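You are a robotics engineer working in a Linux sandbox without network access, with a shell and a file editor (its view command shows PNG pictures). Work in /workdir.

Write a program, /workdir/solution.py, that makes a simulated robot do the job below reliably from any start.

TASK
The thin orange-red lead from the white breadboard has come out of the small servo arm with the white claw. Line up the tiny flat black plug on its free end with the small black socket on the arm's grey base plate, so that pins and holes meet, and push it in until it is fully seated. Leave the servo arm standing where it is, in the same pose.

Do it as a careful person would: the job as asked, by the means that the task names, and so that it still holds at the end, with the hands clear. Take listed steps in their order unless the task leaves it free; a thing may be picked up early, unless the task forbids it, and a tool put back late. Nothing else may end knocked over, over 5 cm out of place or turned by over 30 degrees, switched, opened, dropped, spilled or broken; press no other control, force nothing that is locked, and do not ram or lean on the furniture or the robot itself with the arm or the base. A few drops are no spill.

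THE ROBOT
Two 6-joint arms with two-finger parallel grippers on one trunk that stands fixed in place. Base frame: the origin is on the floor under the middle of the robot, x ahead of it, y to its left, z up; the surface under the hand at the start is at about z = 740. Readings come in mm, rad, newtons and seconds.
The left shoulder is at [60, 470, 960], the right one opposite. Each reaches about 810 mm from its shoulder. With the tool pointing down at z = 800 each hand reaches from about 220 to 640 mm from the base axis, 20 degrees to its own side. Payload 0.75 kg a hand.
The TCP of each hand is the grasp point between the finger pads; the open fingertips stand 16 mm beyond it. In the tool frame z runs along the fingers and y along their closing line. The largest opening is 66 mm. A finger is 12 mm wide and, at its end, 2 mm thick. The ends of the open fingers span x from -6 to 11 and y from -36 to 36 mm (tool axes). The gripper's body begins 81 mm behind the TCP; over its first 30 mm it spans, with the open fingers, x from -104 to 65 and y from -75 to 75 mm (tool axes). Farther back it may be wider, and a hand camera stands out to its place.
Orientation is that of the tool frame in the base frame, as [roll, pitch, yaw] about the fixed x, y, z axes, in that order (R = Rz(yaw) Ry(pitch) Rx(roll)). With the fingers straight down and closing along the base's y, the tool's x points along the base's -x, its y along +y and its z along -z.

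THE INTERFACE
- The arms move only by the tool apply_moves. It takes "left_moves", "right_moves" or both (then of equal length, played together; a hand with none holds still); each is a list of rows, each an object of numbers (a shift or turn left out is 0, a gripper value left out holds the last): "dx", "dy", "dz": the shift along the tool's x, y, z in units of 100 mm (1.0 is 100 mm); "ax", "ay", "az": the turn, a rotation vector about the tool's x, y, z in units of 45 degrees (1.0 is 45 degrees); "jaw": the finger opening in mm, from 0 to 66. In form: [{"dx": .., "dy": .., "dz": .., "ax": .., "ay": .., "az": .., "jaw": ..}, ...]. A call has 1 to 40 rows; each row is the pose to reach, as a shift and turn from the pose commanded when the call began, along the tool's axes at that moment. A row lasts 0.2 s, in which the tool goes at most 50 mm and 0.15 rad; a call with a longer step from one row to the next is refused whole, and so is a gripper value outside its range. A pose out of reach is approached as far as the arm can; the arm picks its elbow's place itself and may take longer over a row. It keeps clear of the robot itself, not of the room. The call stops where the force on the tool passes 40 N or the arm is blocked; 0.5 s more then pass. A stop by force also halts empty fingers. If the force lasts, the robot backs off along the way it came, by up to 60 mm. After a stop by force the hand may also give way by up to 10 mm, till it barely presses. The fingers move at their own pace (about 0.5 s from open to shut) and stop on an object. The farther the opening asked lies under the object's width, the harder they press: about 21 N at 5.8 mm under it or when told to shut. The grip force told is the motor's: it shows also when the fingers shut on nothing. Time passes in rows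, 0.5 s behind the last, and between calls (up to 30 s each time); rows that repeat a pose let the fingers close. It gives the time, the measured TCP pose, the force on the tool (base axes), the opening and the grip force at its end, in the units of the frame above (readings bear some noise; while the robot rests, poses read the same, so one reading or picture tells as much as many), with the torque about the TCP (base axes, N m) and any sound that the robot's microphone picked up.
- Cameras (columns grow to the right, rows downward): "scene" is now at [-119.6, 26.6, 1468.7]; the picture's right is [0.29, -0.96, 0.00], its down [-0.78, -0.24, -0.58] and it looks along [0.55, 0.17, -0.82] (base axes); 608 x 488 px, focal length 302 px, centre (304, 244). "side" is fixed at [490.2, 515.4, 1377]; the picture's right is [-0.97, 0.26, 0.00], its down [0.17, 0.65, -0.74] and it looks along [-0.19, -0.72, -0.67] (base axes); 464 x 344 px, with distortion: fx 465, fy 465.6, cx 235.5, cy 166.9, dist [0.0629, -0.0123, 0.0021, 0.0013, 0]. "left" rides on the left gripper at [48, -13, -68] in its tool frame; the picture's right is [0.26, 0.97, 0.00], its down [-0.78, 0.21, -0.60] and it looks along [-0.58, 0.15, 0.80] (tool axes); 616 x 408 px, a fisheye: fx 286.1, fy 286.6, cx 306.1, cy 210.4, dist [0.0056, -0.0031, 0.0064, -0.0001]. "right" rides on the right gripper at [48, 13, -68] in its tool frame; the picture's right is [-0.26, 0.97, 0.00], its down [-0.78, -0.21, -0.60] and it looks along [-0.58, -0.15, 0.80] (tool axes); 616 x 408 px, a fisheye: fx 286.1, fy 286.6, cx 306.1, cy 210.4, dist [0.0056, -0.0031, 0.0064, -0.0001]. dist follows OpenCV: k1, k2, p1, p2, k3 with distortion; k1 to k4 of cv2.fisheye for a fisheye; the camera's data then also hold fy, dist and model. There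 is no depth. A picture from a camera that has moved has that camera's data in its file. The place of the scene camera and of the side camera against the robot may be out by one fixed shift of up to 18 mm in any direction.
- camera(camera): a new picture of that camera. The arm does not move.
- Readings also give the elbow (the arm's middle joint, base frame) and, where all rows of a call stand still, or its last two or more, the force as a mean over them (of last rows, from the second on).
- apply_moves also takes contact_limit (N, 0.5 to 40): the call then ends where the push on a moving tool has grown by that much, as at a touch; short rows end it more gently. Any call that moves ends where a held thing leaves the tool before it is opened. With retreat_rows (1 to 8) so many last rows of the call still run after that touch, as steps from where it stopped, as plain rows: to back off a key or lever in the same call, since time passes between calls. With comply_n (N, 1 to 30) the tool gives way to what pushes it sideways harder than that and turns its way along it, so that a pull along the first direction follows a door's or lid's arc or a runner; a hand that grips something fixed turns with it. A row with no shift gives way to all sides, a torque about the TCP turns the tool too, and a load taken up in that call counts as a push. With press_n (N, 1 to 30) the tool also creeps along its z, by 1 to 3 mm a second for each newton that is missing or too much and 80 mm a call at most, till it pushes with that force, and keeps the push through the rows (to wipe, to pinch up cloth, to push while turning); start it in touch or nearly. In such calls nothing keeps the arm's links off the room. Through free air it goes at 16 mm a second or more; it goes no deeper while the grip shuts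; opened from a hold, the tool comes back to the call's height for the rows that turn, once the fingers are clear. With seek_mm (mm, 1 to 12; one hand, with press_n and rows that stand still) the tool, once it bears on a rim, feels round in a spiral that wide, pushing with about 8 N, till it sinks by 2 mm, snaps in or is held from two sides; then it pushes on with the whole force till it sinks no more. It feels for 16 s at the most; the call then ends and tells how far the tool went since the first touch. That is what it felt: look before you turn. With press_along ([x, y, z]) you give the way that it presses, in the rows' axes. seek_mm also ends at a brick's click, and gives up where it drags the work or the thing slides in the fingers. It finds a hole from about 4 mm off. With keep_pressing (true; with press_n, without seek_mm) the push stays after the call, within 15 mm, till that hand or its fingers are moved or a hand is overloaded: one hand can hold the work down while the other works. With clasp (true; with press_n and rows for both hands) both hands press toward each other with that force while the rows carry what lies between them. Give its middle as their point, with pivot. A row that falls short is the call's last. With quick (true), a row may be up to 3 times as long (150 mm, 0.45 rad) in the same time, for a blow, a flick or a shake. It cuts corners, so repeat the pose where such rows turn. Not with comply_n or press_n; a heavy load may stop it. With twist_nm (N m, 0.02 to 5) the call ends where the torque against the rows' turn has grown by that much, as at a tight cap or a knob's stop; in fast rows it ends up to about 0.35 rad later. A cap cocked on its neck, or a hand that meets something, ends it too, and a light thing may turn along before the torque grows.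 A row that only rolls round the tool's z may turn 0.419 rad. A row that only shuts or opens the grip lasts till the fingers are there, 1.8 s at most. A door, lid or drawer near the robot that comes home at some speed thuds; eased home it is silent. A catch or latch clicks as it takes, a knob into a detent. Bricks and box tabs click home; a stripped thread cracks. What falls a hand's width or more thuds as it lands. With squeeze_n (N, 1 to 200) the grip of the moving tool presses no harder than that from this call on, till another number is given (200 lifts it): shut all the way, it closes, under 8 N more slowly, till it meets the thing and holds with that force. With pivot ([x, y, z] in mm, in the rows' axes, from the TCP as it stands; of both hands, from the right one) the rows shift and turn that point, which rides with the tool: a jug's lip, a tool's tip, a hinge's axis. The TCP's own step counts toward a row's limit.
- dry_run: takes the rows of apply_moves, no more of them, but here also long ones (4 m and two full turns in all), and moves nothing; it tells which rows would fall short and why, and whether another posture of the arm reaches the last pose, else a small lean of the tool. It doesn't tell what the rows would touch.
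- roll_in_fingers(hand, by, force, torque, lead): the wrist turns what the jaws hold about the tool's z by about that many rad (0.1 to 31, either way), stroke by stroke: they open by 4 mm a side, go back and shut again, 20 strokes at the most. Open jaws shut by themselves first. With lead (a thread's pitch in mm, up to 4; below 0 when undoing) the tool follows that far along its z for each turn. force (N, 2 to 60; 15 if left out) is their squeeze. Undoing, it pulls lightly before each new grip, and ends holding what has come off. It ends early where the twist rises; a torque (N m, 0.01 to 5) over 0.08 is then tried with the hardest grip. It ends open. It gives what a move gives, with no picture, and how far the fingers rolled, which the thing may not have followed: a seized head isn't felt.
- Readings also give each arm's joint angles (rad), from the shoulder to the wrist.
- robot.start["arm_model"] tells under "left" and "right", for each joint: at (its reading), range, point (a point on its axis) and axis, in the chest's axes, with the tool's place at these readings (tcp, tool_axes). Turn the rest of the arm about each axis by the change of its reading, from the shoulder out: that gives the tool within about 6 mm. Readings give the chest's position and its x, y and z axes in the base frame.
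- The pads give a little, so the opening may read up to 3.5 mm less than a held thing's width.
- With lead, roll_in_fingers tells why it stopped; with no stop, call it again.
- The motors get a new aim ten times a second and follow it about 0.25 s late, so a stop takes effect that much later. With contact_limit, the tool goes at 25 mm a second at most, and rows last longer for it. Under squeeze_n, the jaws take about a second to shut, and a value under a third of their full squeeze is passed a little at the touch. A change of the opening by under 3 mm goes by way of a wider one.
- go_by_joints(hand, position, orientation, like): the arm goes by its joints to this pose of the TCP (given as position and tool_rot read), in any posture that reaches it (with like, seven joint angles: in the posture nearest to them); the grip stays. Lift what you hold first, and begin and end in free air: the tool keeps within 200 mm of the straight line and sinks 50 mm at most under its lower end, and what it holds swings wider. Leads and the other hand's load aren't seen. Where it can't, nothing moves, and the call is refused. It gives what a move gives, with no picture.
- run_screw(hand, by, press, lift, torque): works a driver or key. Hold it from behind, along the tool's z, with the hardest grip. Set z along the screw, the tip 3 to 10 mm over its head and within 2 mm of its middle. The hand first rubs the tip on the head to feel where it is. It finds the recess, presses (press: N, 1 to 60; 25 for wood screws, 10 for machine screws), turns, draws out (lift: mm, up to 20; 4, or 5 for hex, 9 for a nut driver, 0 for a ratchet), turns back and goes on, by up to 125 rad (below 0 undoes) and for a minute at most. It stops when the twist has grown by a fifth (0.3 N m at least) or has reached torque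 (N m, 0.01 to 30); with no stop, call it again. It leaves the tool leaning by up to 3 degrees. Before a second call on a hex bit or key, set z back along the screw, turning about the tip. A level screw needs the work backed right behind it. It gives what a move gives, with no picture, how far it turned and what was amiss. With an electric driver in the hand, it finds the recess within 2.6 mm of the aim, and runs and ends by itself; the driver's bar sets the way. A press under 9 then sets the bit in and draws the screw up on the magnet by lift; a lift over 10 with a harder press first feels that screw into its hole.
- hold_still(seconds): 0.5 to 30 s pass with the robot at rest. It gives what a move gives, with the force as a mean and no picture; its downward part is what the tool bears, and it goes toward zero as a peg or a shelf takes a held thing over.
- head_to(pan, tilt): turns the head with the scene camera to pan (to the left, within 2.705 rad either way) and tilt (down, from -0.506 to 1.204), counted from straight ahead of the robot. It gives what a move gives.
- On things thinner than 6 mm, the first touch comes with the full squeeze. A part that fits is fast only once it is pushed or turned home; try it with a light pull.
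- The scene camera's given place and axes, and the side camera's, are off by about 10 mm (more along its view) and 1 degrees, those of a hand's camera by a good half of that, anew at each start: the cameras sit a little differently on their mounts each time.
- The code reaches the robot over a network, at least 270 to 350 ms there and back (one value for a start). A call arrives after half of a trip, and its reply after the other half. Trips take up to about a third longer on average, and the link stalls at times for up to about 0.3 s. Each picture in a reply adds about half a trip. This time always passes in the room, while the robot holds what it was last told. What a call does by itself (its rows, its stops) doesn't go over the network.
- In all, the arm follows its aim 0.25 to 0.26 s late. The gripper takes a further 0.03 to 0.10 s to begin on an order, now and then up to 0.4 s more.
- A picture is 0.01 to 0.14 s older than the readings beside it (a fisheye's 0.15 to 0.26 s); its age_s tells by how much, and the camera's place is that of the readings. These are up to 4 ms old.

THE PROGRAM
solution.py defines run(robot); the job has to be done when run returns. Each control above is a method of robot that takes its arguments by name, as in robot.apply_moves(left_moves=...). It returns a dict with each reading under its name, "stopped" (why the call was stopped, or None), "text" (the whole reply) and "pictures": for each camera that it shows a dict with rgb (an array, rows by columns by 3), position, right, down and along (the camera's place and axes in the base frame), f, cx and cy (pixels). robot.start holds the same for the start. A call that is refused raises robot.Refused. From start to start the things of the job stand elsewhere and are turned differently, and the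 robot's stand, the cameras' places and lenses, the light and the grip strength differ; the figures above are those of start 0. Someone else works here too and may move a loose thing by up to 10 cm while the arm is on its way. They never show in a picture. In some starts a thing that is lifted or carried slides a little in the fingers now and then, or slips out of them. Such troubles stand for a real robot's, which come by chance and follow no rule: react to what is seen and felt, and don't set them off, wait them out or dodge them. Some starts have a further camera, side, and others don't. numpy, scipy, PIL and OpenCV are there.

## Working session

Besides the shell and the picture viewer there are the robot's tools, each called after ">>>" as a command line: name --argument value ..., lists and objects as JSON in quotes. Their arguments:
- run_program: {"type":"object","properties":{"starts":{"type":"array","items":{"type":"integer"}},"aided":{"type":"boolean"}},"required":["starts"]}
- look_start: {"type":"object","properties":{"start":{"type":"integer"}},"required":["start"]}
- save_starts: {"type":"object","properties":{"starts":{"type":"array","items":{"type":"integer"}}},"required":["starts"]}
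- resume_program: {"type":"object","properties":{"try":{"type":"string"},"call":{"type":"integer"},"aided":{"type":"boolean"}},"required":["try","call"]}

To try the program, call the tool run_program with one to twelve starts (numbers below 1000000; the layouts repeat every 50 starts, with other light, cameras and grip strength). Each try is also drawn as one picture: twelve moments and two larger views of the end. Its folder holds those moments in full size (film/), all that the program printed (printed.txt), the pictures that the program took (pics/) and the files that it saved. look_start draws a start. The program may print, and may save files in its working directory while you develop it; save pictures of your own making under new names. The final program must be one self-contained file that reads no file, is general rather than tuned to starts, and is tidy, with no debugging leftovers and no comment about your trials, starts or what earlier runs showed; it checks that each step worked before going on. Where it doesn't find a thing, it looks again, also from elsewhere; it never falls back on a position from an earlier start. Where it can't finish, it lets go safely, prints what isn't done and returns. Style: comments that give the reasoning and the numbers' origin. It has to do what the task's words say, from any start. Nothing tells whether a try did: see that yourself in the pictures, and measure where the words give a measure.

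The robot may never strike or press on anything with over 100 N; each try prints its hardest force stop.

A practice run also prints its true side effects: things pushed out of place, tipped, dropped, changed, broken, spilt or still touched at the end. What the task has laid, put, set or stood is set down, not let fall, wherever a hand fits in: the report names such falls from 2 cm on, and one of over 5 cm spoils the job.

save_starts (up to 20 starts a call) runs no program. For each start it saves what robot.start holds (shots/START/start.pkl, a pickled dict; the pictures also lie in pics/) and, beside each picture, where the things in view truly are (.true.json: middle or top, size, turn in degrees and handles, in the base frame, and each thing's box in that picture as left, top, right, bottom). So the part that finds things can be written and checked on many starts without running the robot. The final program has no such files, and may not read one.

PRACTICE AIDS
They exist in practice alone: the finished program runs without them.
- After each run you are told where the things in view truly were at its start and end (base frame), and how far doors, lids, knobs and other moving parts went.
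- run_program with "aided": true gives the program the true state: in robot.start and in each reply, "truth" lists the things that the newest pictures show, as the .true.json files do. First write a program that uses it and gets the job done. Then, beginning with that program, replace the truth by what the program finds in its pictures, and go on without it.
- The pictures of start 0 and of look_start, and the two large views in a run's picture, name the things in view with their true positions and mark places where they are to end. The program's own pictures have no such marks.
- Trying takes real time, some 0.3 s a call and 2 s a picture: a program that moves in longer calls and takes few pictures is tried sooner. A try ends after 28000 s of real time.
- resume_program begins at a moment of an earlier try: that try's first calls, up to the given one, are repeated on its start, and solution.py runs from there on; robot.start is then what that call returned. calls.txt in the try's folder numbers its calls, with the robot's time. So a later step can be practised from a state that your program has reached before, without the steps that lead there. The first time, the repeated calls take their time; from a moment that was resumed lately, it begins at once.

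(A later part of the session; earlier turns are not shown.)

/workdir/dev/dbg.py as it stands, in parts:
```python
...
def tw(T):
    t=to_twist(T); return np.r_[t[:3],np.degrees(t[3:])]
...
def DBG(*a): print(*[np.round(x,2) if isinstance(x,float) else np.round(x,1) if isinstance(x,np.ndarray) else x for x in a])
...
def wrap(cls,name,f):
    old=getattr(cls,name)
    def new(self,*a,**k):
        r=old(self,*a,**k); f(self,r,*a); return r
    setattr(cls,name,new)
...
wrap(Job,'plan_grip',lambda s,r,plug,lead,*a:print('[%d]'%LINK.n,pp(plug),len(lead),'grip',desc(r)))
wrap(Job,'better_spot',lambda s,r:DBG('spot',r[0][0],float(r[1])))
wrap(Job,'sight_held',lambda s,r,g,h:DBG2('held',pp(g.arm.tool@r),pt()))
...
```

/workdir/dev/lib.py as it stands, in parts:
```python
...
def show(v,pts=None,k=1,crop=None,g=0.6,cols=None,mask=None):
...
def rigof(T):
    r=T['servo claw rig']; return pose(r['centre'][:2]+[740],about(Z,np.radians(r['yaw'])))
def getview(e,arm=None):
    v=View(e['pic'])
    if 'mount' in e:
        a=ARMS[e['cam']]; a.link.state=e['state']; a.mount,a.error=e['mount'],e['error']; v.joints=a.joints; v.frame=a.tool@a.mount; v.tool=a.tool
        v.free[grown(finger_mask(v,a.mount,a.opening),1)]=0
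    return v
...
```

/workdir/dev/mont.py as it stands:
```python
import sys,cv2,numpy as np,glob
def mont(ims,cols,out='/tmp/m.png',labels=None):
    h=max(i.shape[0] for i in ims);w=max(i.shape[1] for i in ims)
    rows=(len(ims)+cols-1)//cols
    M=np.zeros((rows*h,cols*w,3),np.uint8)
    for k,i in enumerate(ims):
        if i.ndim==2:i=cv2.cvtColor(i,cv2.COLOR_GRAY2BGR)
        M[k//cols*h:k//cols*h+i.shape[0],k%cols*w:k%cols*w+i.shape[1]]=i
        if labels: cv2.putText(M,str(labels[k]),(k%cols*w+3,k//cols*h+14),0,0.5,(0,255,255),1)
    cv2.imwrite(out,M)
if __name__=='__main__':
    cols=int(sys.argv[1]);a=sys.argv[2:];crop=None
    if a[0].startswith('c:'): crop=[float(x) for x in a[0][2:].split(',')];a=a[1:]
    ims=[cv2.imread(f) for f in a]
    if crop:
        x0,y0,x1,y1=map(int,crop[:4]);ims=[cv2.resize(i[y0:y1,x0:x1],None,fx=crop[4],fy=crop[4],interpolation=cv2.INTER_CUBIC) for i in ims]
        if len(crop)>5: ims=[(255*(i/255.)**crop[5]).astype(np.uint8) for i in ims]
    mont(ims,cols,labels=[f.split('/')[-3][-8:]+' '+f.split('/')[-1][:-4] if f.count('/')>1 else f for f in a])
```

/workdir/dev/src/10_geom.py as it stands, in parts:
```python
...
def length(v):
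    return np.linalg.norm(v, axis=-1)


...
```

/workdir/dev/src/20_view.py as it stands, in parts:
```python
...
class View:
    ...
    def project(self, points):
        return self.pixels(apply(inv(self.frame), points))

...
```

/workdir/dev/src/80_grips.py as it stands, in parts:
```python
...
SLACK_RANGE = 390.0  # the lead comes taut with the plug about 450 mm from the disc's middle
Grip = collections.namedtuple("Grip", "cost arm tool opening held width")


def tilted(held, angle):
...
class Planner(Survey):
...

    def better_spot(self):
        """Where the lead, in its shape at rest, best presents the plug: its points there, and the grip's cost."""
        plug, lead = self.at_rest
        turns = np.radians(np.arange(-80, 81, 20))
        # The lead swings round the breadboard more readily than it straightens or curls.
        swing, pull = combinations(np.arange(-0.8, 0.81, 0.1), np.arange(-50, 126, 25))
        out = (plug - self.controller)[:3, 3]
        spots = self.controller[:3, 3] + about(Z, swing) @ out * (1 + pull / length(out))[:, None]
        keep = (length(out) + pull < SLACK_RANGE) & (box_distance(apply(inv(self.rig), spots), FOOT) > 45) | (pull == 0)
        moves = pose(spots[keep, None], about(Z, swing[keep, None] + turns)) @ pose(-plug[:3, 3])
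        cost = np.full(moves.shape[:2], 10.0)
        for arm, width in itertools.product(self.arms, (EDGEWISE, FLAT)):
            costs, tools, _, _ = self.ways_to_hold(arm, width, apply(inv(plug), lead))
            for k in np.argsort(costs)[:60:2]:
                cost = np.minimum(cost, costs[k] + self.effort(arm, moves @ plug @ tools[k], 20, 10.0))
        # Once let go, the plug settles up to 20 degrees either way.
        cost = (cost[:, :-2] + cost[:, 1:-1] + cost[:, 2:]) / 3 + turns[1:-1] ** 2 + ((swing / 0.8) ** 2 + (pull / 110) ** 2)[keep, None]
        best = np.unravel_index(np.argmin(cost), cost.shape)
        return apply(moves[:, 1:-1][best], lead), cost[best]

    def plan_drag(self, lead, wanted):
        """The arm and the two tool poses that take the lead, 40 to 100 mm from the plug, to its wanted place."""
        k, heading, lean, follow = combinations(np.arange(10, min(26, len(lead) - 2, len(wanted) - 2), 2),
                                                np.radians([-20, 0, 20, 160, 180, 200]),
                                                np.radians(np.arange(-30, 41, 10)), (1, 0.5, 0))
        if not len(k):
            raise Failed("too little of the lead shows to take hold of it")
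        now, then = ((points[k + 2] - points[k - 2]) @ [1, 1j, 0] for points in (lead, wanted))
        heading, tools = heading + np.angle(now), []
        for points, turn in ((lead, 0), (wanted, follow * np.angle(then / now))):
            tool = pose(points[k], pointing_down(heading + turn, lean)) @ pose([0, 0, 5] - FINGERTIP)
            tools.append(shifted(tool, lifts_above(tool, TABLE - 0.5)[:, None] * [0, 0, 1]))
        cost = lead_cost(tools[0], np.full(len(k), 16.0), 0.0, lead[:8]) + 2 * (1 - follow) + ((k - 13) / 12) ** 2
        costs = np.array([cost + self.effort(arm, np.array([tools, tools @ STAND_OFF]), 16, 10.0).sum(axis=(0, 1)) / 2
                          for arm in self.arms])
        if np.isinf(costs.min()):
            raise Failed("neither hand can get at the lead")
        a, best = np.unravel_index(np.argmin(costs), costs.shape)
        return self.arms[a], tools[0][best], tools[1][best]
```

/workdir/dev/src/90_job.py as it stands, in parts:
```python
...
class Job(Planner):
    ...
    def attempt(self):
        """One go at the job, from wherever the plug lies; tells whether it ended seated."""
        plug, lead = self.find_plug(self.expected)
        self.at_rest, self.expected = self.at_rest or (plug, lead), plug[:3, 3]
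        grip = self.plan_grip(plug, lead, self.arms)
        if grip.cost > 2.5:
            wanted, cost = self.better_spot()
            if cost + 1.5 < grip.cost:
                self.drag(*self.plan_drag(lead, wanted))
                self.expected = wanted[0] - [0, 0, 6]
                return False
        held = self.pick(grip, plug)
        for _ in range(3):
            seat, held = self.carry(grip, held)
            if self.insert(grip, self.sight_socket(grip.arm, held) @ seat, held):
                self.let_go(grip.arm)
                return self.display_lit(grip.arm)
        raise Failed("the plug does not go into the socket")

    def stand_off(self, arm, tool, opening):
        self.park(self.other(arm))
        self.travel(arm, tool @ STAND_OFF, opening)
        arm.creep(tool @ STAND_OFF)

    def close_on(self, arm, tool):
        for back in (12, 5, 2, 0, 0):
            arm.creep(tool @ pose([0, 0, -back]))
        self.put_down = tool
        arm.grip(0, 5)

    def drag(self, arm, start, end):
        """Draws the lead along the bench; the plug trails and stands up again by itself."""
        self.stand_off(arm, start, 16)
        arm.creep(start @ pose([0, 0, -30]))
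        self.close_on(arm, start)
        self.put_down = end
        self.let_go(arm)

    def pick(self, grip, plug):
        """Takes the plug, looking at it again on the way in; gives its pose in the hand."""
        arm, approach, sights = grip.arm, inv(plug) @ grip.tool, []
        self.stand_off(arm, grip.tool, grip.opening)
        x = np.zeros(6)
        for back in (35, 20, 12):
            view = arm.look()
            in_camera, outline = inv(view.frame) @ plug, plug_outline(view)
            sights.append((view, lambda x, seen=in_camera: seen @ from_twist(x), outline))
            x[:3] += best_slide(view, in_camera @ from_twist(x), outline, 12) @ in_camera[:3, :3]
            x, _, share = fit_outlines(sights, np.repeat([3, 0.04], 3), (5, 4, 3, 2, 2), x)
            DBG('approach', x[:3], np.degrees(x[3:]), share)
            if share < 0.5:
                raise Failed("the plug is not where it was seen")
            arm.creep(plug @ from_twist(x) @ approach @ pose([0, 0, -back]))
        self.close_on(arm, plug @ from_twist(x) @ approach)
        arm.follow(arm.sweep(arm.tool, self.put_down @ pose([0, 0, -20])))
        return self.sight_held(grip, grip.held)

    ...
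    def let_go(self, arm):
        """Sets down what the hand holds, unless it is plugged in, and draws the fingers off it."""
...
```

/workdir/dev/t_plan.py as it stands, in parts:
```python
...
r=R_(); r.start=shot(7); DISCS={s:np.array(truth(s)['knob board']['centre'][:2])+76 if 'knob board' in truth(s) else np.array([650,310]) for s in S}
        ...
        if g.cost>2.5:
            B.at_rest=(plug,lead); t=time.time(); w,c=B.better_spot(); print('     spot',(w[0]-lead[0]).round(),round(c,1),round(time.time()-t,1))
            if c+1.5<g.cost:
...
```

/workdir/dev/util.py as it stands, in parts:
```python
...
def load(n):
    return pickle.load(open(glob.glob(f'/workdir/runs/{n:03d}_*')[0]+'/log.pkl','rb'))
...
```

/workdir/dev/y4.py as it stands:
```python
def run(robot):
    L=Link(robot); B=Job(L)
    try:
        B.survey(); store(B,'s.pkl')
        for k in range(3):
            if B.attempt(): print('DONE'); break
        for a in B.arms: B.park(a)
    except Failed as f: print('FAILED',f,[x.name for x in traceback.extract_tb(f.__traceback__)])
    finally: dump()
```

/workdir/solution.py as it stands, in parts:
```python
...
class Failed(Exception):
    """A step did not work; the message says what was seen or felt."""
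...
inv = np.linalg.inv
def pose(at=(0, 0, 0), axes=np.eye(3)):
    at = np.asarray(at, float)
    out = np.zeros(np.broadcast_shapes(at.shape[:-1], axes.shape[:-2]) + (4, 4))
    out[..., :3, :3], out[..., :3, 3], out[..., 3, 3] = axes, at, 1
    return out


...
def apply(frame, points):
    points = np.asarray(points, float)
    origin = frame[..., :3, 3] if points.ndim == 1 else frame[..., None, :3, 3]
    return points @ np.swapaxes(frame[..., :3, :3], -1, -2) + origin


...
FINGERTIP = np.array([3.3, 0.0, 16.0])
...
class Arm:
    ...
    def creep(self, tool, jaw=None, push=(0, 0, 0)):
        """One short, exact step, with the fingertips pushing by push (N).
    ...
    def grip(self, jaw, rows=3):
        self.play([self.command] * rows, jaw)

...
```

```bash
cd /workdir/dev; python - <<'E'
p='src/80_grips.py'; s=open(p).read()
s=s.replace('''    def better_spot(self):
        """Where the lead, in its shape at rest, best presents the plug: its points there, and the grip's cost."""''','''    def better_spots(self):
        """Places of the lead, in its shape at rest, with the cost of a grip on the plug there; the best first."""''')
s=s.replace('''        best = np.unravel_index(np.argmin(cost), cost.shape)
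        return apply(moves[:, 1:-1][best], lead), cost[best]

    def plan_drag(self, lead, wanted):
        """The arm and the two tool poses that take the lead, 40 to 100 mm from the plug, to its wanted place."""
''','''        best = np.unravel_index(np.argsort(cost, axis=None)[:60], cost.shape)
        return zip(apply(moves[:, 1:-1][best], lead), cost[best])

    def plan_drag(self, lead, wanted, cost_there):
        """The best way to take the lead, 40 to 100 mm from the plug, to its wanted place."""
''')
a=s.index("        if np.isinf(costs.min()):\n            raise Failed(\"neither hand")
s=s[:a]+'''        a, best = np.unravel_index(np.argmin(costs), costs.shape)
        return Drag(cost_there + 1.2 + costs.min() / 3, self.arms[a], tools[0][best], tools[1][best], wanted[0] - [0, 0, 6])
'''
s=s.replace('''held width")
''','''held width")
Drag = collections.namedtuple("Drag", "cost arm start end spot")
''')
open(p,'w').write(s)
p='src/90_job.py'; s=open(p).read()
a=s.index("            wanted, cost = self.better_spot()"); b=s.index("                return False\n        held")
s=s[:a]+'''            drag = min((self.plan_drag(lead, *spot) for spot in self.better_spots()), key=lambda drag: drag.cost)
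            if np.isinf(min(drag.cost, grip.cost)):
                raise Failed("neither hand can get at the plug or its lead")
            if drag.cost < grip.cost:
                self.drag(drag)
'''+s[b:]
s=s.replace('''    def drag(self, arm, start, end):''','''    def drag(self, drag):''').replace('''        self.stand_off(arm, start, 16)
        arm.creep(start @ pose([0, 0, -30]))
        self.close_on(arm, start)
        self.put_down = end
        self.let_go(arm)
''','''        self.stand_off(drag.arm, drag.start, 16)
        drag.arm.creep(drag.start @ pose([0, 0, -30]))
        self.close_on(drag.arm, drag.start)
        self.put_down, self.expected = drag.end, drag.spot
        self.let_go(drag.arm)
''')
open(p,'w').write(s)
p='t_plan.py'; s=open(p).read()
s=s[:s.index("            B.at_rest=")]+'''            B.at_rest=(plug,lead); t=time.time(); d=min((B.plan_drag(lead,*sp) for sp in B.better_spots()),key=lambda d:d.cost)
            if d.cost<=g.cost: print('     drag',round(d.cost,1),d.arm.hand,apply(d.start,FINGERTIP).round(),apply(d.end,FINGERTIP).round(),tw(d.end@inv(d.start))[5].round(),round(time.time()-t,1))
'''
open(p,'w').write(s)
p='dbg.py'; s=open(p).read()
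s=s.replace("wrap(Job,'better_spot',lambda s,r:DBG('spot',r[0][0],float(r[1])))","wrap(Job,'drag',lambda s,r,d:DBG('dragged',float(d.cost),d.arm.hand,d.spot,tw(d.end@inv(d.start))[5].round()))")
open(p,'w').write(s)
E
python t_plan.py | grep -B1 drag; sed -i "s/DBG('approach'/(DBG if back == 12 else DBG2)('approach'/" src/90_job.py; cat src/*.py dbg.py y4.py > ../solution.py
```

```text
4 3.3 right w3 lean 14 open 14 | socket [None, None, 1.3, 2.5] 0.3
     drag 2.9 left [356. 113. 755.] [381.  -5. 756.] 17.0 40.7
5 none | socket [None, None, 0.0, 1.3] 0.6
     drag 2.2 left [354.  93. 752.] [484. -22. 752.] 29.0 37.5
--
7 none | socket [None, None, 0.0, 1.2] 0.3
     drag 11.2 left [521. 200. 758.] [521. 200. 758.] 0.0 34.4
--
12 none | socket [None, None, 0.3, 1.0] 0.4
     drag 2.9 left [422. 121. 758.] [341.  91. 760.] 14.0 37.4
--
15 4.9 left w12 lean -30 open 20 | socket [1.0, None, None, 4.5] 0.2
     drag 3.0 left [312. 126. 753.] [280. 157. 753.] 14.0 38.6
--
19 3.0 right w3 lean 38 open 19 | socket [None, None, 1.7, 0.7] 0.3
     drag 3.0 left [480.  97. 755.] [429. 101. 756.] 34.0 28.5
```

>>> run_program --starts '[0,1,4,7,12]' --aided true

```text
start 0: the program ran to its end; ended at 167 s after 73 calls; force stops 0; side effects: none; picture: runs/028_start0/film.png
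truly, at the start (base frame, mm): servo lead rig plug middle [517.0, 95.0, 746.0], turned 15.0 degrees; servo claw rig middle [414.0, -9.0, 765.0], turned -151.0 degrees; claw thumb middle [303.0, -95.0, 828.0], turned to 17.5 degrees (shut 0.0, open 35.0); claw finger middle [284.0, -60.0, 828.0], turned to 17.5 degrees (shut 0.0, open 35.0); claw wrist middle [324.0, -53.0, 815.0], turned to 0.0 degrees (shut -75.0, open 75.0); claw boom middle [369.0, -24.0, 826.0], turned to -0.0 degrees (shut -25.0, open 50.0); claw turntable middle [412.0, -6.0, 815.0], turned to -0.0 degrees (shut -75.0, open 75.0); knob board middle [572.0, 237.0, 760.0], turned -52.0 degrees; crocodile clip middle [600.0, 312.0, 800.0], turned -142.0 degrees; claw wire middle [616.0, 294.0, 798.0]; roll wire middle [603.0, 316.0, 793.0]; pan wire middle [605.0, 315.0, 794.0]; servo lead middle [631.0, 162.0, 757.0]; tilt wire middle [649.0, 280.0, 801.0]; crocodile clip middle [659.0, 238.0, 793.0], turned -142.0 degrees
truly, at the end (base frame, mm): servo lead rig plug middle [470.0, -1.0, 762.0], turned 30.0 degrees; servo claw rig middle [414.0, -9.0, 765.0], turned -150.0 degrees; crocodile clip middle [600.0, 312.0, 800.0], turned -142.0 degrees; pan knob middle [524.0, 269.0, 769.0], turned to 0.0 degrees (shut -150.0, open 150.0); stripboard middle [525.0, -645.0, 748.0], turned -84.0 degrees; roll wire middle [603.0, 316.0, 793.0]; pan wire middle [605.0, 315.0, 794.0]; claw wire middle [616.0, 294.0, 798.0]; roll knob middle [544.0, 244.0, 769.0], turned to -0.0 degrees (shut -150.0, open 150.0); timer chip middle [663.0, 309.0, 804.0], turned -142.0 degrees; pliers middle [607.0, -666.0, 748.0], turned -94.0 degrees; tilt wire middle [649.0, 280.0, 801.0]; tilt knob middle [563.0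, 219.0, 769.0], turned to -50.0 degrees (shut -150.0, open 150.0); weight disc middle [649.0, 313.0, 768.0], turned -102.0 degrees; knob board middle [572.0, 237.0, 760.0], turned -52.0 degrees; breadboard middle [684.0, 321.0, 806.0], turned -142.0 degrees
truly, parts that move: claw thumb turns from 0 (shut) to 35 (open) degrees: 17.5 at the start, 17.5 to 17.5 on the way, 17.5 at the end; claw finger turns from 0 (shut) to 35 (open) degrees: 17.5 at the start, 17.5 to 17.5 on the way, 17.5 at the end; claw wrist turns from -75 (shut) to 75 (open) degrees: 0 at the start, 0 to 0 on the way, 0 at the end; claw boom turns from -25 (shut) to 50 (open) degrees: -0 at the start, -0.4 to -0 on the way, -0.4 at the end; claw turntable turns from -75 (shut) to 75 (open) degrees: -0 at the start, -0 to 1 on the way, 1 at the end; claw knob turns from -150 (shut) to 150 (open) degrees: 0 at the start, 0 to 0 on the way, 0 at the end; pan knob turns from -150 (shut) to 150 (open) degrees: 0 at the start, 0 to 0 on the way, 0 at the end; roll knob turns from -150 (shut) to 150 (open) degrees: -0 at the start, -0 to -0 on the way, -0 at the end
stored s.pkl 27
[37] [518.1  95.4 744.8] yaw 11 tilt 1 46 grip 3.4 left w3 lean -20 open 11
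approach [ 0.2 -0.2  3.1] [0.5 0.9 1.9] 0.87
held 2.1 [ 3.4 -0.1  2.1] [-0.1 -1.2  0. ] 0.97
held 2.1 [ 0. -0. -0.] [ 0.1  0.1 -0.1] 0.97
socket [ 0.6 -0.7 -0.1] [ 0.3 -0.2 -0. ] 0.68
  [66] ['heard: snap']
snapped at step 7
DONE

start 1: the program ran to its end; ended at 233 s after 116 calls; force stops 0; side effects: none; picture: runs/028_start1/film.png
truly, at the start (base frame, mm): servo lead rig plug middle [390.0, 66.0, 746.0], turned -50.0 degrees; servo claw rig middle [406.0, -114.0, 765.0], turned -22.0 degrees; claw boom middle [446.0, -140.0, 826.0], turned to -0.0 degrees (shut -25.0, open 50.0); claw turntable middle [405.0, -117.0, 815.0], turned to -0.0 degrees (shut -75.0, open 75.0); claw wrist middle [497.0, -157.0, 815.0], turned to 0.0 degrees (shut -75.0, open 75.0); claw finger middle [528.0, -183.0, 828.0], turned to 17.5 degrees (shut 0.0, open 35.0); claw thumb middle [542.0, -147.0, 828.0], turned to 17.5 degrees (shut 0.0, open 35.0); pan knob middle [524.0, 269.0, 769.0], turned to 0.0 degrees (shut -150.0, open 150.0); roll knob middle [544.0, 244.0, 769.0], turned to -0.0 degrees (shut -150.0, open 150.0); servo lead middle [572.0, 186.0, 763.0]; knob board middle [572.0, 237.0, 760.0], turned -52.0 degrees; crocodile clip middle [600.0, 312.0, 800.0], turned -142.0 degrees; claw wire middle [616.0, 294.0, 798.0]; roll wire middle [603.0, 316.0, 793.0]; pan wire middle [605.0, 315.0, 794.0]; crocodile clip middle [659.0, 238.0, 793.0], turned -142.0 degrees
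truly, at the end (base frame, mm): servo lead rig plug middle [365.0, -76.0, 762.0], turned 166.0 degrees; servo claw rig middle [406.0, -114.0, 765.0], turned -21.0 degrees; stripboard middle [525.0, -645.0, 748.0], turned -84.0 degrees; crocodile clip middle [598.0, 305.0, 800.0], turned -148.0 degrees; roll wire middle [602.0, 307.0, 793.0]; pan wire middle [603.0, 307.0, 794.0]; claw wire middle [613.0, 285.0, 798.0]; claw finger middle [528.0, -183.0, 828.0], turned to 17.5 degrees (shut 0.0, open 35.0); claw boom middle [446.0, -140.0, 826.0], turned to -0.1 degrees (shut -25.0, open 50.0); claw wrist middle [497.0, -156.0, 815.0], turned to 0.0 degrees (shut -75.0, open 75.0); pliers middle [607.0, -666.0, 748.0], turned -94.0 degrees; tilt wire middle [644.0, 267.0, 801.0]; weight disc middle [649.0, 313.0, 768.0], turned -102.0 degrees; knob board middle [564.0, 232.0, 760.0], turned -57.0 degrees; claw turntable middle [405.0, -117.0, 815.0], turned to -0.0 degrees (shut -75.0, open 75.0); claw thumb middle [542.0, -147.0, 828.0], turned to 17.5 degrees (shut 0.0, open 35.0)
truly, parts that move: claw boom turns from -25 (shut) to 50 (open) degrees: -0 at the start, -0.1 to -0 on the way, -0.1 at the end; claw turntable turns from -75 (shut) to 75 (open) degrees: -0 at the start, -0 to -0 on the way, -0 at the end; claw wrist turns from -75 (shut) to 75 (open) degrees: 0 at the start, 0 to 0 on the way, 0 at the end; claw finger turns from 0 (shut) to 35 (open) degrees: 17.5 at the start, 17.5 to 17.5 on the way, 17.5 at the end; claw thumb turns from 0 (shut) to 35 (open) degrees: 17.5 at the start, 17.5 to 17.5 on the way, 17.5 at the end; pan knob turns from -150 (shut) to 150 (open) degrees: 0 at the start, 0 to 0 on the way, -0 at the end; roll knob turns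 from -150 (shut) to 150 (open) degrees: -0 at the start, -0 to -0 on the way, -0 at the end; tilt knob turns from -150 (shut) to 150 (open) degrees: -50 at the start, -50 to -50 on the way, -50 at the end
stored s.pkl 28
[38] [394.   65.8 746. ] yaw 130 tilt 1 44 grip 1.0 left w3 lean 45 open 11
approach [ 0.2 -3.  -1.4] [-0.5 -1.3 -0.7] 0.97
held 2.2 [ 1.4  0.1 -1. ] [0.5 0.8 0.9] 0.96
held 2.2 [ 0.2 -0.   0. ] [ 0.3 -0.3  0.1] 0.96
socket [-0.6  0.1  0.9] [-0.4 -0.8 -0.4] 0.78
  [68] ['heard: snap']
snapped at step 8
  [71] ['heard: pop']
[84] [388.1 -59.6 755.1] yaw 50 tilt 23 12 grip 0.9 right w12 lean 3 open 20
approach [-0.2 -1.2  2.6] [-1.3 -0.7  1.4] 0.7
held 11.5 [-0.3 -0.1  1.7] [-0.7 -2.6  1.1] 0.91
socket [ 0.4 -1.3 -1. ] [-0.  -0.1  0.1] 0.79
  [109] ['heard: snap']
snapped at step 4
DONE

start 4: the program ran to its end; ended at 196 s after 77 calls; force stops 0; side effects: none; picture: runs/028_start4/film.png
truly, at the start (base frame, mm): servo lead rig plug middle [376.0, 93.0, 746.0], turned 7.0 degrees; servo claw rig middle [445.0, -194.0, 765.0], turned -107.0 degrees; claw boom middle [423.0, -236.0, 826.0], turned to -0.0 degrees (shut -25.0, open 50.0); claw turntable middle [442.0, -193.0, 815.0], turned to -0.0 degrees (shut -75.0, open 75.0); claw finger middle [386.0, -321.0, 828.0], turned to 17.5 degrees (shut 0.0, open 35.0); claw wrist middle [410.0, -288.0, 815.0], turned to 0.0 degrees (shut -75.0, open 75.0); claw thumb middle [424.0, -333.0, 828.0], turned to 17.5 degrees (shut 0.0, open 35.0); roll knob middle [544.0, 194.0, 769.0], turned to -0.0 degrees (shut -150.0, open 150.0); tilt knob middle [563.0, 169.0, 769.0], turned to -50.0 degrees (shut -150.0, open 150.0); servo lead middle [557.0, 159.0, 758.0]; claw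 knob middle [583.0, 144.0, 769.0], turned to 0.0 degrees (shut -150.0, open 150.0); knob board middle [572.0, 187.0, 760.0], turned -52.0 degrees; crocodile clip middle [600.0, 262.0, 800.0], turned -142.0 degrees
truly, at the end (base frame, mm): servo lead rig plug middle [480.0, -150.0, 762.0], turned 73.0 degrees; servo claw rig middle [445.0, -194.0, 765.0], turned -107.0 degrees; claw thumb middle [424.0, -333.0, 828.0], turned to 17.5 degrees (shut 0.0, open 35.0); claw finger middle [386.0, -321.0, 828.0], turned to 17.5 degrees (shut 0.0, open 35.0); claw wrist middle [410.0, -288.0, 815.0], turned to 0.0 degrees (shut -75.0, open 75.0); claw boom middle [423.0, -236.0, 826.0], turned to -0.1 degrees (shut -25.0, open 50.0); claw turntable middle [442.0, -193.0, 815.0], turned to 0.0 degrees (shut -75.0, open 75.0); crocodile clip middle [600.0, 262.0, 800.0], turned -142.0 degrees; stripboard middle [525.0, -695.0, 748.0], turned -84.0 degrees; pan wire middle [605.0, 265.0, 794.0]; roll knob middle [544.0, 194.0, 769.0], turned to -0.0 degrees (shut -150.0, open 150.0); pliers middle [607.0, -716.0, 748.0], turned -94.0 degrees; test cube middle [700.0, -435.0, 748.0], turned -78.0 degrees; weight disc middle [648.0, 263.0, 768.0], turned -102.0 degrees; breadboard middle [684.0, 271.0, 806.0], turned -142.0 degrees; fibreboard base plate middle [682.0, 350.0, 742.0], turned -113.0 degrees
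truly, parts that move: claw boom turns from -25 (shut) to 50 (open) degrees: -0 at the start, -0.1 to -0 on the way, -0.1 at the end; claw turntable turns from -75 (shut) to 75 (open) degrees: -0 at the start, -0 to -0 on the way, 0 at the end; claw finger turns from 0 (shut) to 35 (open) degrees: 17.5 at the start, 17.5 to 17.5 on the way, 17.5 at the end; claw wrist turns from -75 (shut) to 75 (open) degrees: 0 at the start, 0 to 0 on the way, 0 at the end; claw thumb turns from 0 (shut) to 35 (open) degrees: 17.5 at the start, 17.5 to 17.5 on the way, 17.5 at the end; roll knob turns from -150 (shut) to 150 (open) degrees: -0 at the start, -0 to -0 on the way, -0 at the end; tilt knob turns from -150 (shut) to 150 (open) degrees: -50 at the start, -50 to -50 on the way, -50 at the end; claw knob turns from -150 (shut) to 150 (open) degrees: 0 at the start, 0 to 0 on the way, -0 at the end
stored s.pkl 30
[41] [374.8  94.8 745.9] yaw 7 tilt 3 37 grip 2.8 right w3 lean 14 open 14
approach [0.6 1.9 2.2] [ 0.9 -1.1  0.9] 0.99
held 2.0 [ 1.4 -0.   0.8] [-0.1  0.2 -0.2] 0.95
held 2.0 [ 0.1  0.  -0.1] [-0.3 -0.7  0. ] 0.95
socket [-1.2  0.6  1.1] [ 0.1  0.  -0. ] 0.62
  [70] ['heard: snap']
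snapped at step 5
DONE

start 7: the program ran to its end; ended at 275 s after 124 calls; force stops 0; side effects: none; picture: runs/028_start7/film.png
truly, at the start (base frame, mm): servo lead rig plug middle [501.0, 182.0, 746.0], turned -157.0 degrees; servo claw rig middle [433.0, 1.0, 765.0], turned 112.0 degrees; claw turntable middle [436.0, 2.0, 815.0], turned to -0.0 degrees (shut -75.0, open 75.0); claw boom middle [424.0, 48.0, 826.0], turned to -0.0 degrees (shut -25.0, open 50.0); claw wrist middle [401.0, 96.0, 815.0], turned to 0.0 degrees (shut -75.0, open 75.0); claw thumb middle [363.0, 122.0, 828.0], turned to 17.5 degrees (shut 0.0, open 35.0); claw finger middle [399.0, 137.0, 828.0], turned to 17.5 degrees (shut 0.0, open 35.0); pan knob middle [524.0, 319.0, 769.0], turned to 0.0 degrees (shut -150.0, open 150.0); roll knob middle [544.0, 294.0, 769.0], turned to -0.0 degrees (shut -150.0, open 150.0); tilt knob middle [563.0, 269.0, 769.0], turned to -50.0 degrees (shut -150.0, open 150.0); claw knob middle [583.0, 244.0, 769.0], turned to 0.0 degrees (shut -150.0, open 150.0); knob board middle [572.0, 287.0, 760.0], turned -52.0 degrees; crocodile clip middle [600.0, 362.0, 800.0], turned -142.0 degrees; claw wire middle [616.0, 344.0, 798.0]; roll wire middle [603.0, 366.0, 793.0]; pan wire middle [605.0, 365.0, 794.0]
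truly, at the end (base frame, mm): servo lead rig plug middle [433.0, -55.0, 762.0], turned 0.0 degrees; servo claw rig middle [433.0, 1.0, 765.0], turned 112.0 degrees; stripboard middle [525.0, -595.0, 748.0], turned -84.0 degrees; pan knob middle [524.0, 319.0, 769.0], turned to 0.0 degrees (shut -150.0, open 150.0); crocodile clip middle [600.0, 362.0, 800.0], turned -142.0 degrees; roll wire middle [603.0, 366.0, 793.0]; pan wire middle [605.0, 365.0, 794.0]; claw wire middle [616.0, 344.0, 798.0]; roll knob middle [544.0, 294.0, 769.0], turned to -0.0 degrees (shut -150.0, open 150.0); pliers middle [607.0, -615.0, 748.0], turned -94.0 degrees; tilt knob middle [563.0, 269.0, 769.0], turned to -50.0 degrees (shut -150.0, open 150.0); tilt wire middle [649.0, 330.0, 801.0]; knob board middle [572.0, 287.0, 760.0], turned -52.0 degrees; weight disc middle [648.0, 363.0, 768.0], turned -102.0 degrees; breadboard middle [684.0, 371.0, 806.0], turned -142.0 degrees; claw finger middle [399.0, 137.0, 828.0], turned to 17.5 degrees (shut 0.0, open 35.0)
truly, parts that move: claw turntable turns from -75 (shut) to 75 (open) degrees: -0 at the start, -0 to -0 on the way, 0 at the end; claw boom turns from -25 (shut) to 50 (open) degrees: -0 at the start, -0.2 to -0 on the way, -0.2 at the end; claw wrist turns from -75 (shut) to 75 (open) degrees: 0 at the start, 0 to 0.1 on the way, 0.1 at the end; claw thumb turns from 0 (shut) to 35 (open) degrees: 17.5 at the start, 17.5 to 17.5 on the way, 17.5 at the end; claw finger turns from 0 (shut) to 35 (open) degrees: 17.5 at the start, 17.5 to 17.5 on the way, 17.5 at the end; pan knob turns from -150 (shut) to 150 (open) degrees: 0 at the start, 0 to 0 on the way, 0 at the end; roll knob turns from -150 (shut) to 150 (open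) degrees: -0 at the start, -0 to -0 on the way, -0 at the end; tilt knob turns from -150 (shut) to 150 (open) degrees: -50 at the start, -50 to -50 on the way, -50 at the end
stored s.pkl 29
[40] [497.3 178.2 746.5] yaw 22 tilt 0 46 grip none
dragged 10.86 left [579.3   4.1 749.9] -0.0
[64] [543.6  57.4 746.4] yaw 51 tilt 0 43 grip none
dragged 9.12 left [579.3   4.1 749.9] 17.0
[85] [587.9   3.7 746.3] yaw 88 tilt 5 14 grip 2.3 right w12 lean 46 open 20
approach [3.3 1.8 0.4] [-0.2 -4.  -2.7] 0.83
held 11.1 [ 1.  -0.2  0.8] [2.  0.8 0.6] 0.9
held 11.1 [ 0.4  0.  -0.8] [-0.2 -1.2  0.7] 0.92
socket [0.  0.8 0.4] [-0.2 -0.1 -0.1] 0.85
  [117] ['heard: snap']
snapped at step 9
DONE

start 12: the program ran to its end; ended at 222 s after 94 calls; force stops 0; side effects: none; picture: runs/028_start12/film.png
truly, at the start (base frame, mm): servo lead rig plug middle [411.0, 97.0, 746.0], turned -97.0 degrees; servo claw rig middle [369.0, -105.0, 765.0], turned 75.0 degrees; claw thumb middle [386.0, 34.0, 828.0], turned to 17.5 degrees (shut 0.0, open 35.0); claw finger middle [424.0, 24.0, 828.0], turned to 17.5 degrees (shut 0.0, open 35.0); claw boom middle [390.0, -63.0, 826.0], turned to -0.0 degrees (shut -25.0, open 50.0); claw turntable middle [372.0, -106.0, 815.0], turned to -0.0 degrees (shut -75.0, open 75.0); claw wrist middle [401.0, -10.0, 815.0], turned to 0.0 degrees (shut -75.0, open 75.0); pan knob middle [474.0, 269.0, 769.0], turned to 0.0 degrees (shut -150.0, open 150.0); knob board middle [522.0, 237.0, 760.0], turned -52.0 degrees; crocodile clip middle [550.0, 312.0, 800.0], turned -142.0 degrees; claw wire middle [566.0, 294.0, 798.0]; roll wire middle [553.0, 316.0, 793.0]; pan wire middle [555.0, 315.0, 794.0]; tilt wire middle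 [599.0, 280.0, 801.0]; crocodile clip middle [609.0, 238.0, 793.0], turned -142.0 degrees; servo lead middle [586.0, 191.0, 758.0]
truly, at the end (base frame, mm): servo lead rig plug middle [335.0, -150.0, 762.0], turned -105.0 degrees; servo claw rig middle [369.0, -105.0, 765.0], turned 75.0 degrees; crocodile clip middle [543.0, 287.0, 800.0], turned -157.0 degrees; stripboard middle [475.0, -645.0, 748.0], turned -84.0 degrees; pan wire middle [549.0, 289.0, 794.0]; weight disc middle [599.0, 313.0, 768.0], turned -102.0 degrees; pliers middle [557.0, -666.0, 748.0], turned -94.0 degrees; tilt wire middle [583.0, 244.0, 801.0]; fibreboard base plate middle [632.0, 400.0, 742.0], turned -113.0 degrees; tilt knob middle [485.0, 206.0, 769.0], turned to -50.0 degrees (shut -150.0, open 150.0); knob board middle [498.0, 222.0, 760.0], turned -66.0 degrees; breadboard middle [627.0, 274.0, 806.0], turned -157.0 degrees; test cube middle [650.0, -385.0, 748.0], turned -78.0 degrees; claw knob middle [498.0, 177.0, 769.0], turned to -0.0 degrees (shut -150.0, open 150.0); crocodile clip middle [580.0, 201.0, 793.0], turned -157.0 degrees; screw dish middle [680.0, -460.0, 753.0], turned -90.0 degrees
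truly, parts that move: claw thumb turns from 0 (shut) to 35 (open) degrees: 17.5 at the start, 17.5 to 17.5 on the way, 17.5 at the end; claw finger turns from 0 (shut) to 35 (open) degrees: 17.5 at the start, 17.5 to 17.5 on the way, 17.5 at the end; claw boom turns from -25 (shut) to 50 (open) degrees: -0 at the start, -0.1 to -0 on the way, -0.1 at the end; claw turntable turns from -75 (shut) to 75 (open) degrees: -0 at the start, -0 to -0 on the way, 0 at the end; claw wrist turns from -75 (shut) to 75 (open) degrees: 0 at the start, 0 to 0 on the way, 0 at the end; pan knob turns from -150 (shut) to 150 (open) degrees: 0 at the start, 0 to 0 on the way, 0 at the end; tilt knob turns from -150 (shut) to 150 (open) degrees: -50 at the start, -50 to -50 on the way, -50 at the end; roll knob turns from -150 (shut) to 150 (open) degrees: -0 at the start, -0 to -0 on the way, 0 at the end
stored s.pkl 28
[38] [409.8 100.  746.3] yaw 84 tilt 2 43 grip none
dragged 2.79 left [351.1  89.7 747.3] 14.0
[59] [351.7  95.1 745.6] yaw 83 tilt 1 43 grip 1.5 right w3 lean 31 open 17
approach [ 1.2 -1.3  0.7] [-0.4 -0.1 -1.3] 0.99
held 2.1 [0.1 0.1 0.8] [-0.1 -0.2  0.2] 0.92
held 2.1 [ 0.1 -0.  -0.1] [-0.1  0.4 -0.1] 0.92
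socket [ 0.3  0.1 -0.1] [-0.8 -0.3 -0.5] 0.95
  [87] ['heard: snap']
snapped at step 5
DONE
```

```bash
cd /workdir/dev; cat ../runs/028_start7/detail.txt | tail -14 | cut -c1-200; grep -n "^6[0-9]" ../runs/028_start1/detail.txt | tail -4; cat >> util.py <<'E'
def run_(n): return pickle.load(open(f'/workdir/runs/{n}/log.pkl','rb')),pickle.load(open(f'/workdir/runs/{n}/moves.pkl','rb'))
E
cat > t1.py <<'E'
from lib import *
ims=[]
for n in ('028_start7','028_start1'):
    L,M=run_(n)
    i=[k for k,e in enumerate(L) if e['tag']=='sight_socket'][0]
    v=getview(L[i]); ims.append(show(v,k=2,crop=(160,0,470,230),g=0.6))
    v=getview(L[-1]); c=v.project(np.array(L[-1]['truth']['servo lead rig plug']['centre'])); ims.append(show(v,k=2,crop=(c[0]-155,c[1]-100,c[0]+155,c[1]+130),g=0.6)[:460,:620])
ims=[cv2.resize(i,(620,460)) for i in ims]
cv2.imwrite('/tmp/a.png',np.vstack([np.hstack(ims[:2]),np.hstack(ims[2:])]))
E
python t1.py
```

```text
91 approach [3.37 1.69 0.32] [-0.55 -4.92 -4.04] 0.9915966386554622
102 held [577.3  -3.5 753.7] yaw 84 tilt 3 TRUE [582.0, -2.0, 753.0] inrig [ -58.6 -137.    13. ] yaw -91.0 tilt 2
104 held [500.7 -39.6 759.7] yaw 100 tilt 3 TRUE [506.0, -38.0, 760.0] inrig [-63.5 -53.1  20. ] yaw -74.0 tilt 5
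107 hover [-57.7  19.8  30.8] yaw 0 tilt 0 TRUE [436.0, -60.0, 771.0] inrig [-57.7  20.1  31. ] yaw 0.0 tilt 6
108 ins 0 [-0.88  0.31  8.81  0.16  0.3   0.13] [4.5, 1.5, -6.4]
109 ins 1 [-0.49 -0.71  6.47 -0.28  0.   -0.01] [-10.9, -7.8, 6.6]
110 ins 2 [-0.27 -1.16  6.4  -0.4  -0.08 -0.09] [-7.7, -6.8, 7.4]
111 ins 3 [-0.13 -1.17  5.37 -0.28 -0.   -0.01] [-5.7, -4.0, 5.9]
112 ins 4 [-0.07 -0.83  2.63 -0.11 -0.09 -0.08] [-3.1, -1.5, 5.4]
113 ins 5 [ 0.33 -0.61  1.31 -0.24 -0.18 -0.16] [-0.8, -1.1, 5.8]
114 ins 6 [-0.26 -0.45  0.15 -0.08  0.07 -0.12] [-10.0, -7.9, 7.2]
115 ins 7 [ 0.08 -0.39  0.05 -0.22  0.13  0.05] [-10.5, -6.7, 9.6]
116 ins 8 [ 0.8  -0.64 -0.31 -0.13 -0.11 -0.08] [-2.3, -0.6, 12.2]
117 ins 9 [ 0.33 -0.57 -0.83 -1.85 -4.41  0.17] [1.6, 0.2, 10.0]
11:65 ins 5 [ 0.03  1.34 -0.65  0.15  0.23  0.23] [0.3, 1.1, -5.5]
12:66 ins 6 [ 0.22  0.49  0.06  0.03 -0.18 -0.16] [-4.7, 7.0, 0.5]
13:67 ins 7 [ 0.25 -0.3   0.99 -0.25  0.03  0.27] [-4.3, 5.9, 5.0]
14:68 ins 8 [ 0.09  0.   -0.43 -0.08 -0.01  0.08] [9.4, -11.0, 6.2]
```

View /tmp/a.png

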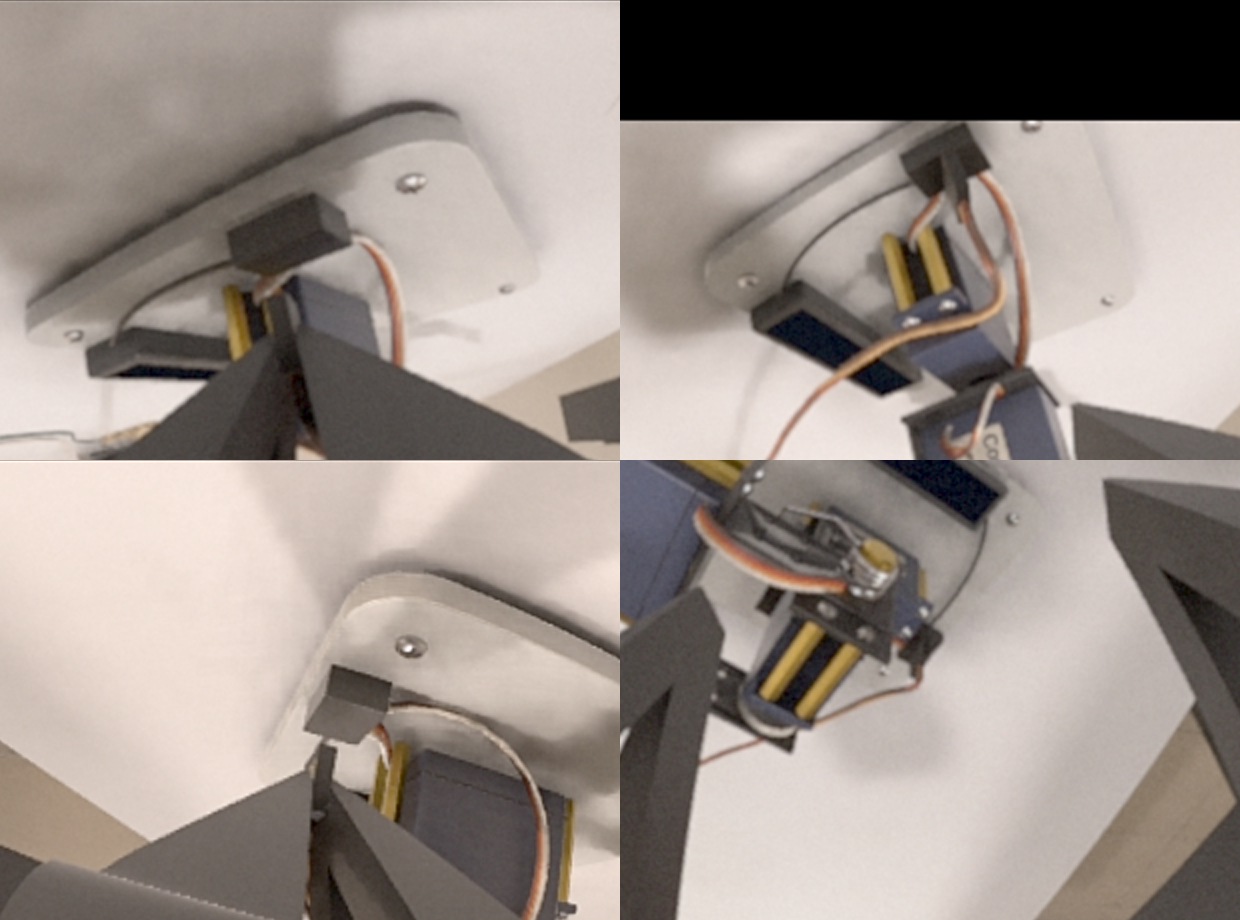

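```bash
cd /workdir/dev; cat > t1.py <<'E'
from lib import *
ims=[]
for n in ('027_start2','028_start0','028_start4','028_start12'):
    L,M=run_(n)
    v=getview(L[-1]); c=v.project(apply(rigof(L[-1]['truth']),[-20,-20,16])); ims.append(cv2.resize(show(v,k=2,crop=(c[0]-100,c[1]-75,c[0]+100,c[1]+75),g=0.6),(400,300)))
cv2.imwrite('/tmp/a.png',np.hstack(ims))
L,M=run_('028_start7'); print([(m['n'],m['w']) for m in M if m['n']>99])
for f in sorted(glob.glob('/workdir/runs/0[01]*/log.pkl')):
    try: L=pickle.load(open(f,'rb'))
    except: continue
    o=[]
    for e in L:
        if not isinstance(e,dict) or 'pic' not in e: continue
        r,g,b=np.moveaxis(e['pic']['rgb'].astype(float),2,0); c=((np.minimum(g,b)-r>50)&(g>120)).sum()
        T=e.get('truth',{})
        if 'servo lead rig plug' in T and 'servo claw rig' in T:
            p=apply(inv(rigof(T)),T['servo lead rig plug']['centre'])
            if length(p-[-52,21,22])<2.5: o.append((e['tag'][:8],e['cam'][0],round(e['state']['t']),int(c),int(T['servo lead rig plug']['yaw']-T['servo claw rig']['yaw'])%360))
    if o: print(f[14:26],o[-7:])
E
python t1.py
```

```text
[(100, 11.1), (101, 11.1), (103, 11.1), (105, 2.2), (106, 2.2), (108, 2.2), (109, 2.2), (110, 2.2), (111, 2.2), (112, 2.2), (113, 2.2), (114, 2.2), (115, 2.2), (116, 2.2), (117, 2.2), (118, 2.2), (119, 2.2), (120, 8.1), (121, 8.1), (122, 65.9), (124, 65.9)]Traceback (most recent call last):
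  File "/workdir/dev/t1.py", line 18, in <module>
    if length(p-[-52,21,22])<2.5: o.append((e['tag'][:8],e['cam'][0],round(e['state']['t']),int(c),int(T['servo lead rig plug']['yaw']-T['servo claw rig']['yaw'])%360))
                                            ~~~~~~~~^^^^
TypeError: 'int' object is not subscriptable
```

View /tmp/a.png

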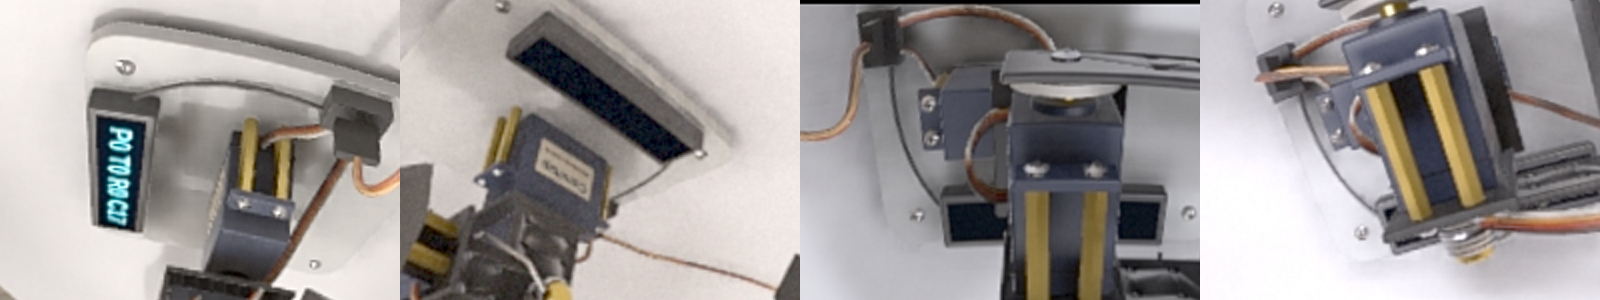

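```bash
cd /workdir/dev; cat > t1.py <<'E'
from lib import *
ims=[]
for f in sorted(glob.glob('/workdir/runs/0[01]*/log.pkl')):
    try: L=pickle.load(open(f,'rb'))
    except: continue
    o=[]
    for e in L:
        if not isinstance(e,dict) or 'pic' not in e: continue
        r,g,b=np.moveaxis(e['pic']['rgb'].astype(float),2,0); c=((np.minimum(g,b)-r>50)&(g>120)).sum()
        T=e.get('truth',{})
        if 'servo lead rig plug' in T and 'servo claw rig' in T:
            p=apply(inv(rigof(T)),T['servo lead rig plug']['centre'])
            if length(p-[-52,21,22])<2.5: o.append((str(e['tag'])[:6],e['cam'][0],round(e['state']['t']),int(c),int(T['servo lead rig plug']['yaw']-T['servo claw rig']['yaw'])%360))
    if o: print(f[14:26],o[-6:])
E
python t1.py
```

```text
010_start3/l [('21', 'r', 72, 0, 357), ('seek', 'r', 91, 0, 357)]
011_start3/l [('start', 'r', 91, 0, 358), ('open', 'r', 94, 0, 358), ('up', 'r', 96, 0, 358), ('up', 'r', 99, 0, 358), ('up', 'r', 102, 262, 358)]
015_start8/l [('F4', 'l', 52, 0, 180), ('F6', 'l', 54, 0, 180), ('F8', 'l', 56, 0, 180), ('F10', 'l', 57, 0, 180), ('F12', 'l', 59, 0, 180), ('F14', 'l', 61, 0, 180)]
016_start8/l [('', 'l', 56, 0, 180), ('', 'l', 81, 0, 180), ('', 'l', 95, 0, 205), ('', 'l', 119, 0, 181), ('', 'l', 142, 0, 181)]
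018_start8/l [('', 'l', 142, 0, 180), ('', 'l', 151, 0, 180), ('', 'l', 159, 0, 180), ('', 'l', 168, 0, 180), ('', 'l', 175, 0, 179), ('', 'l', 179, 0, 179)]
```

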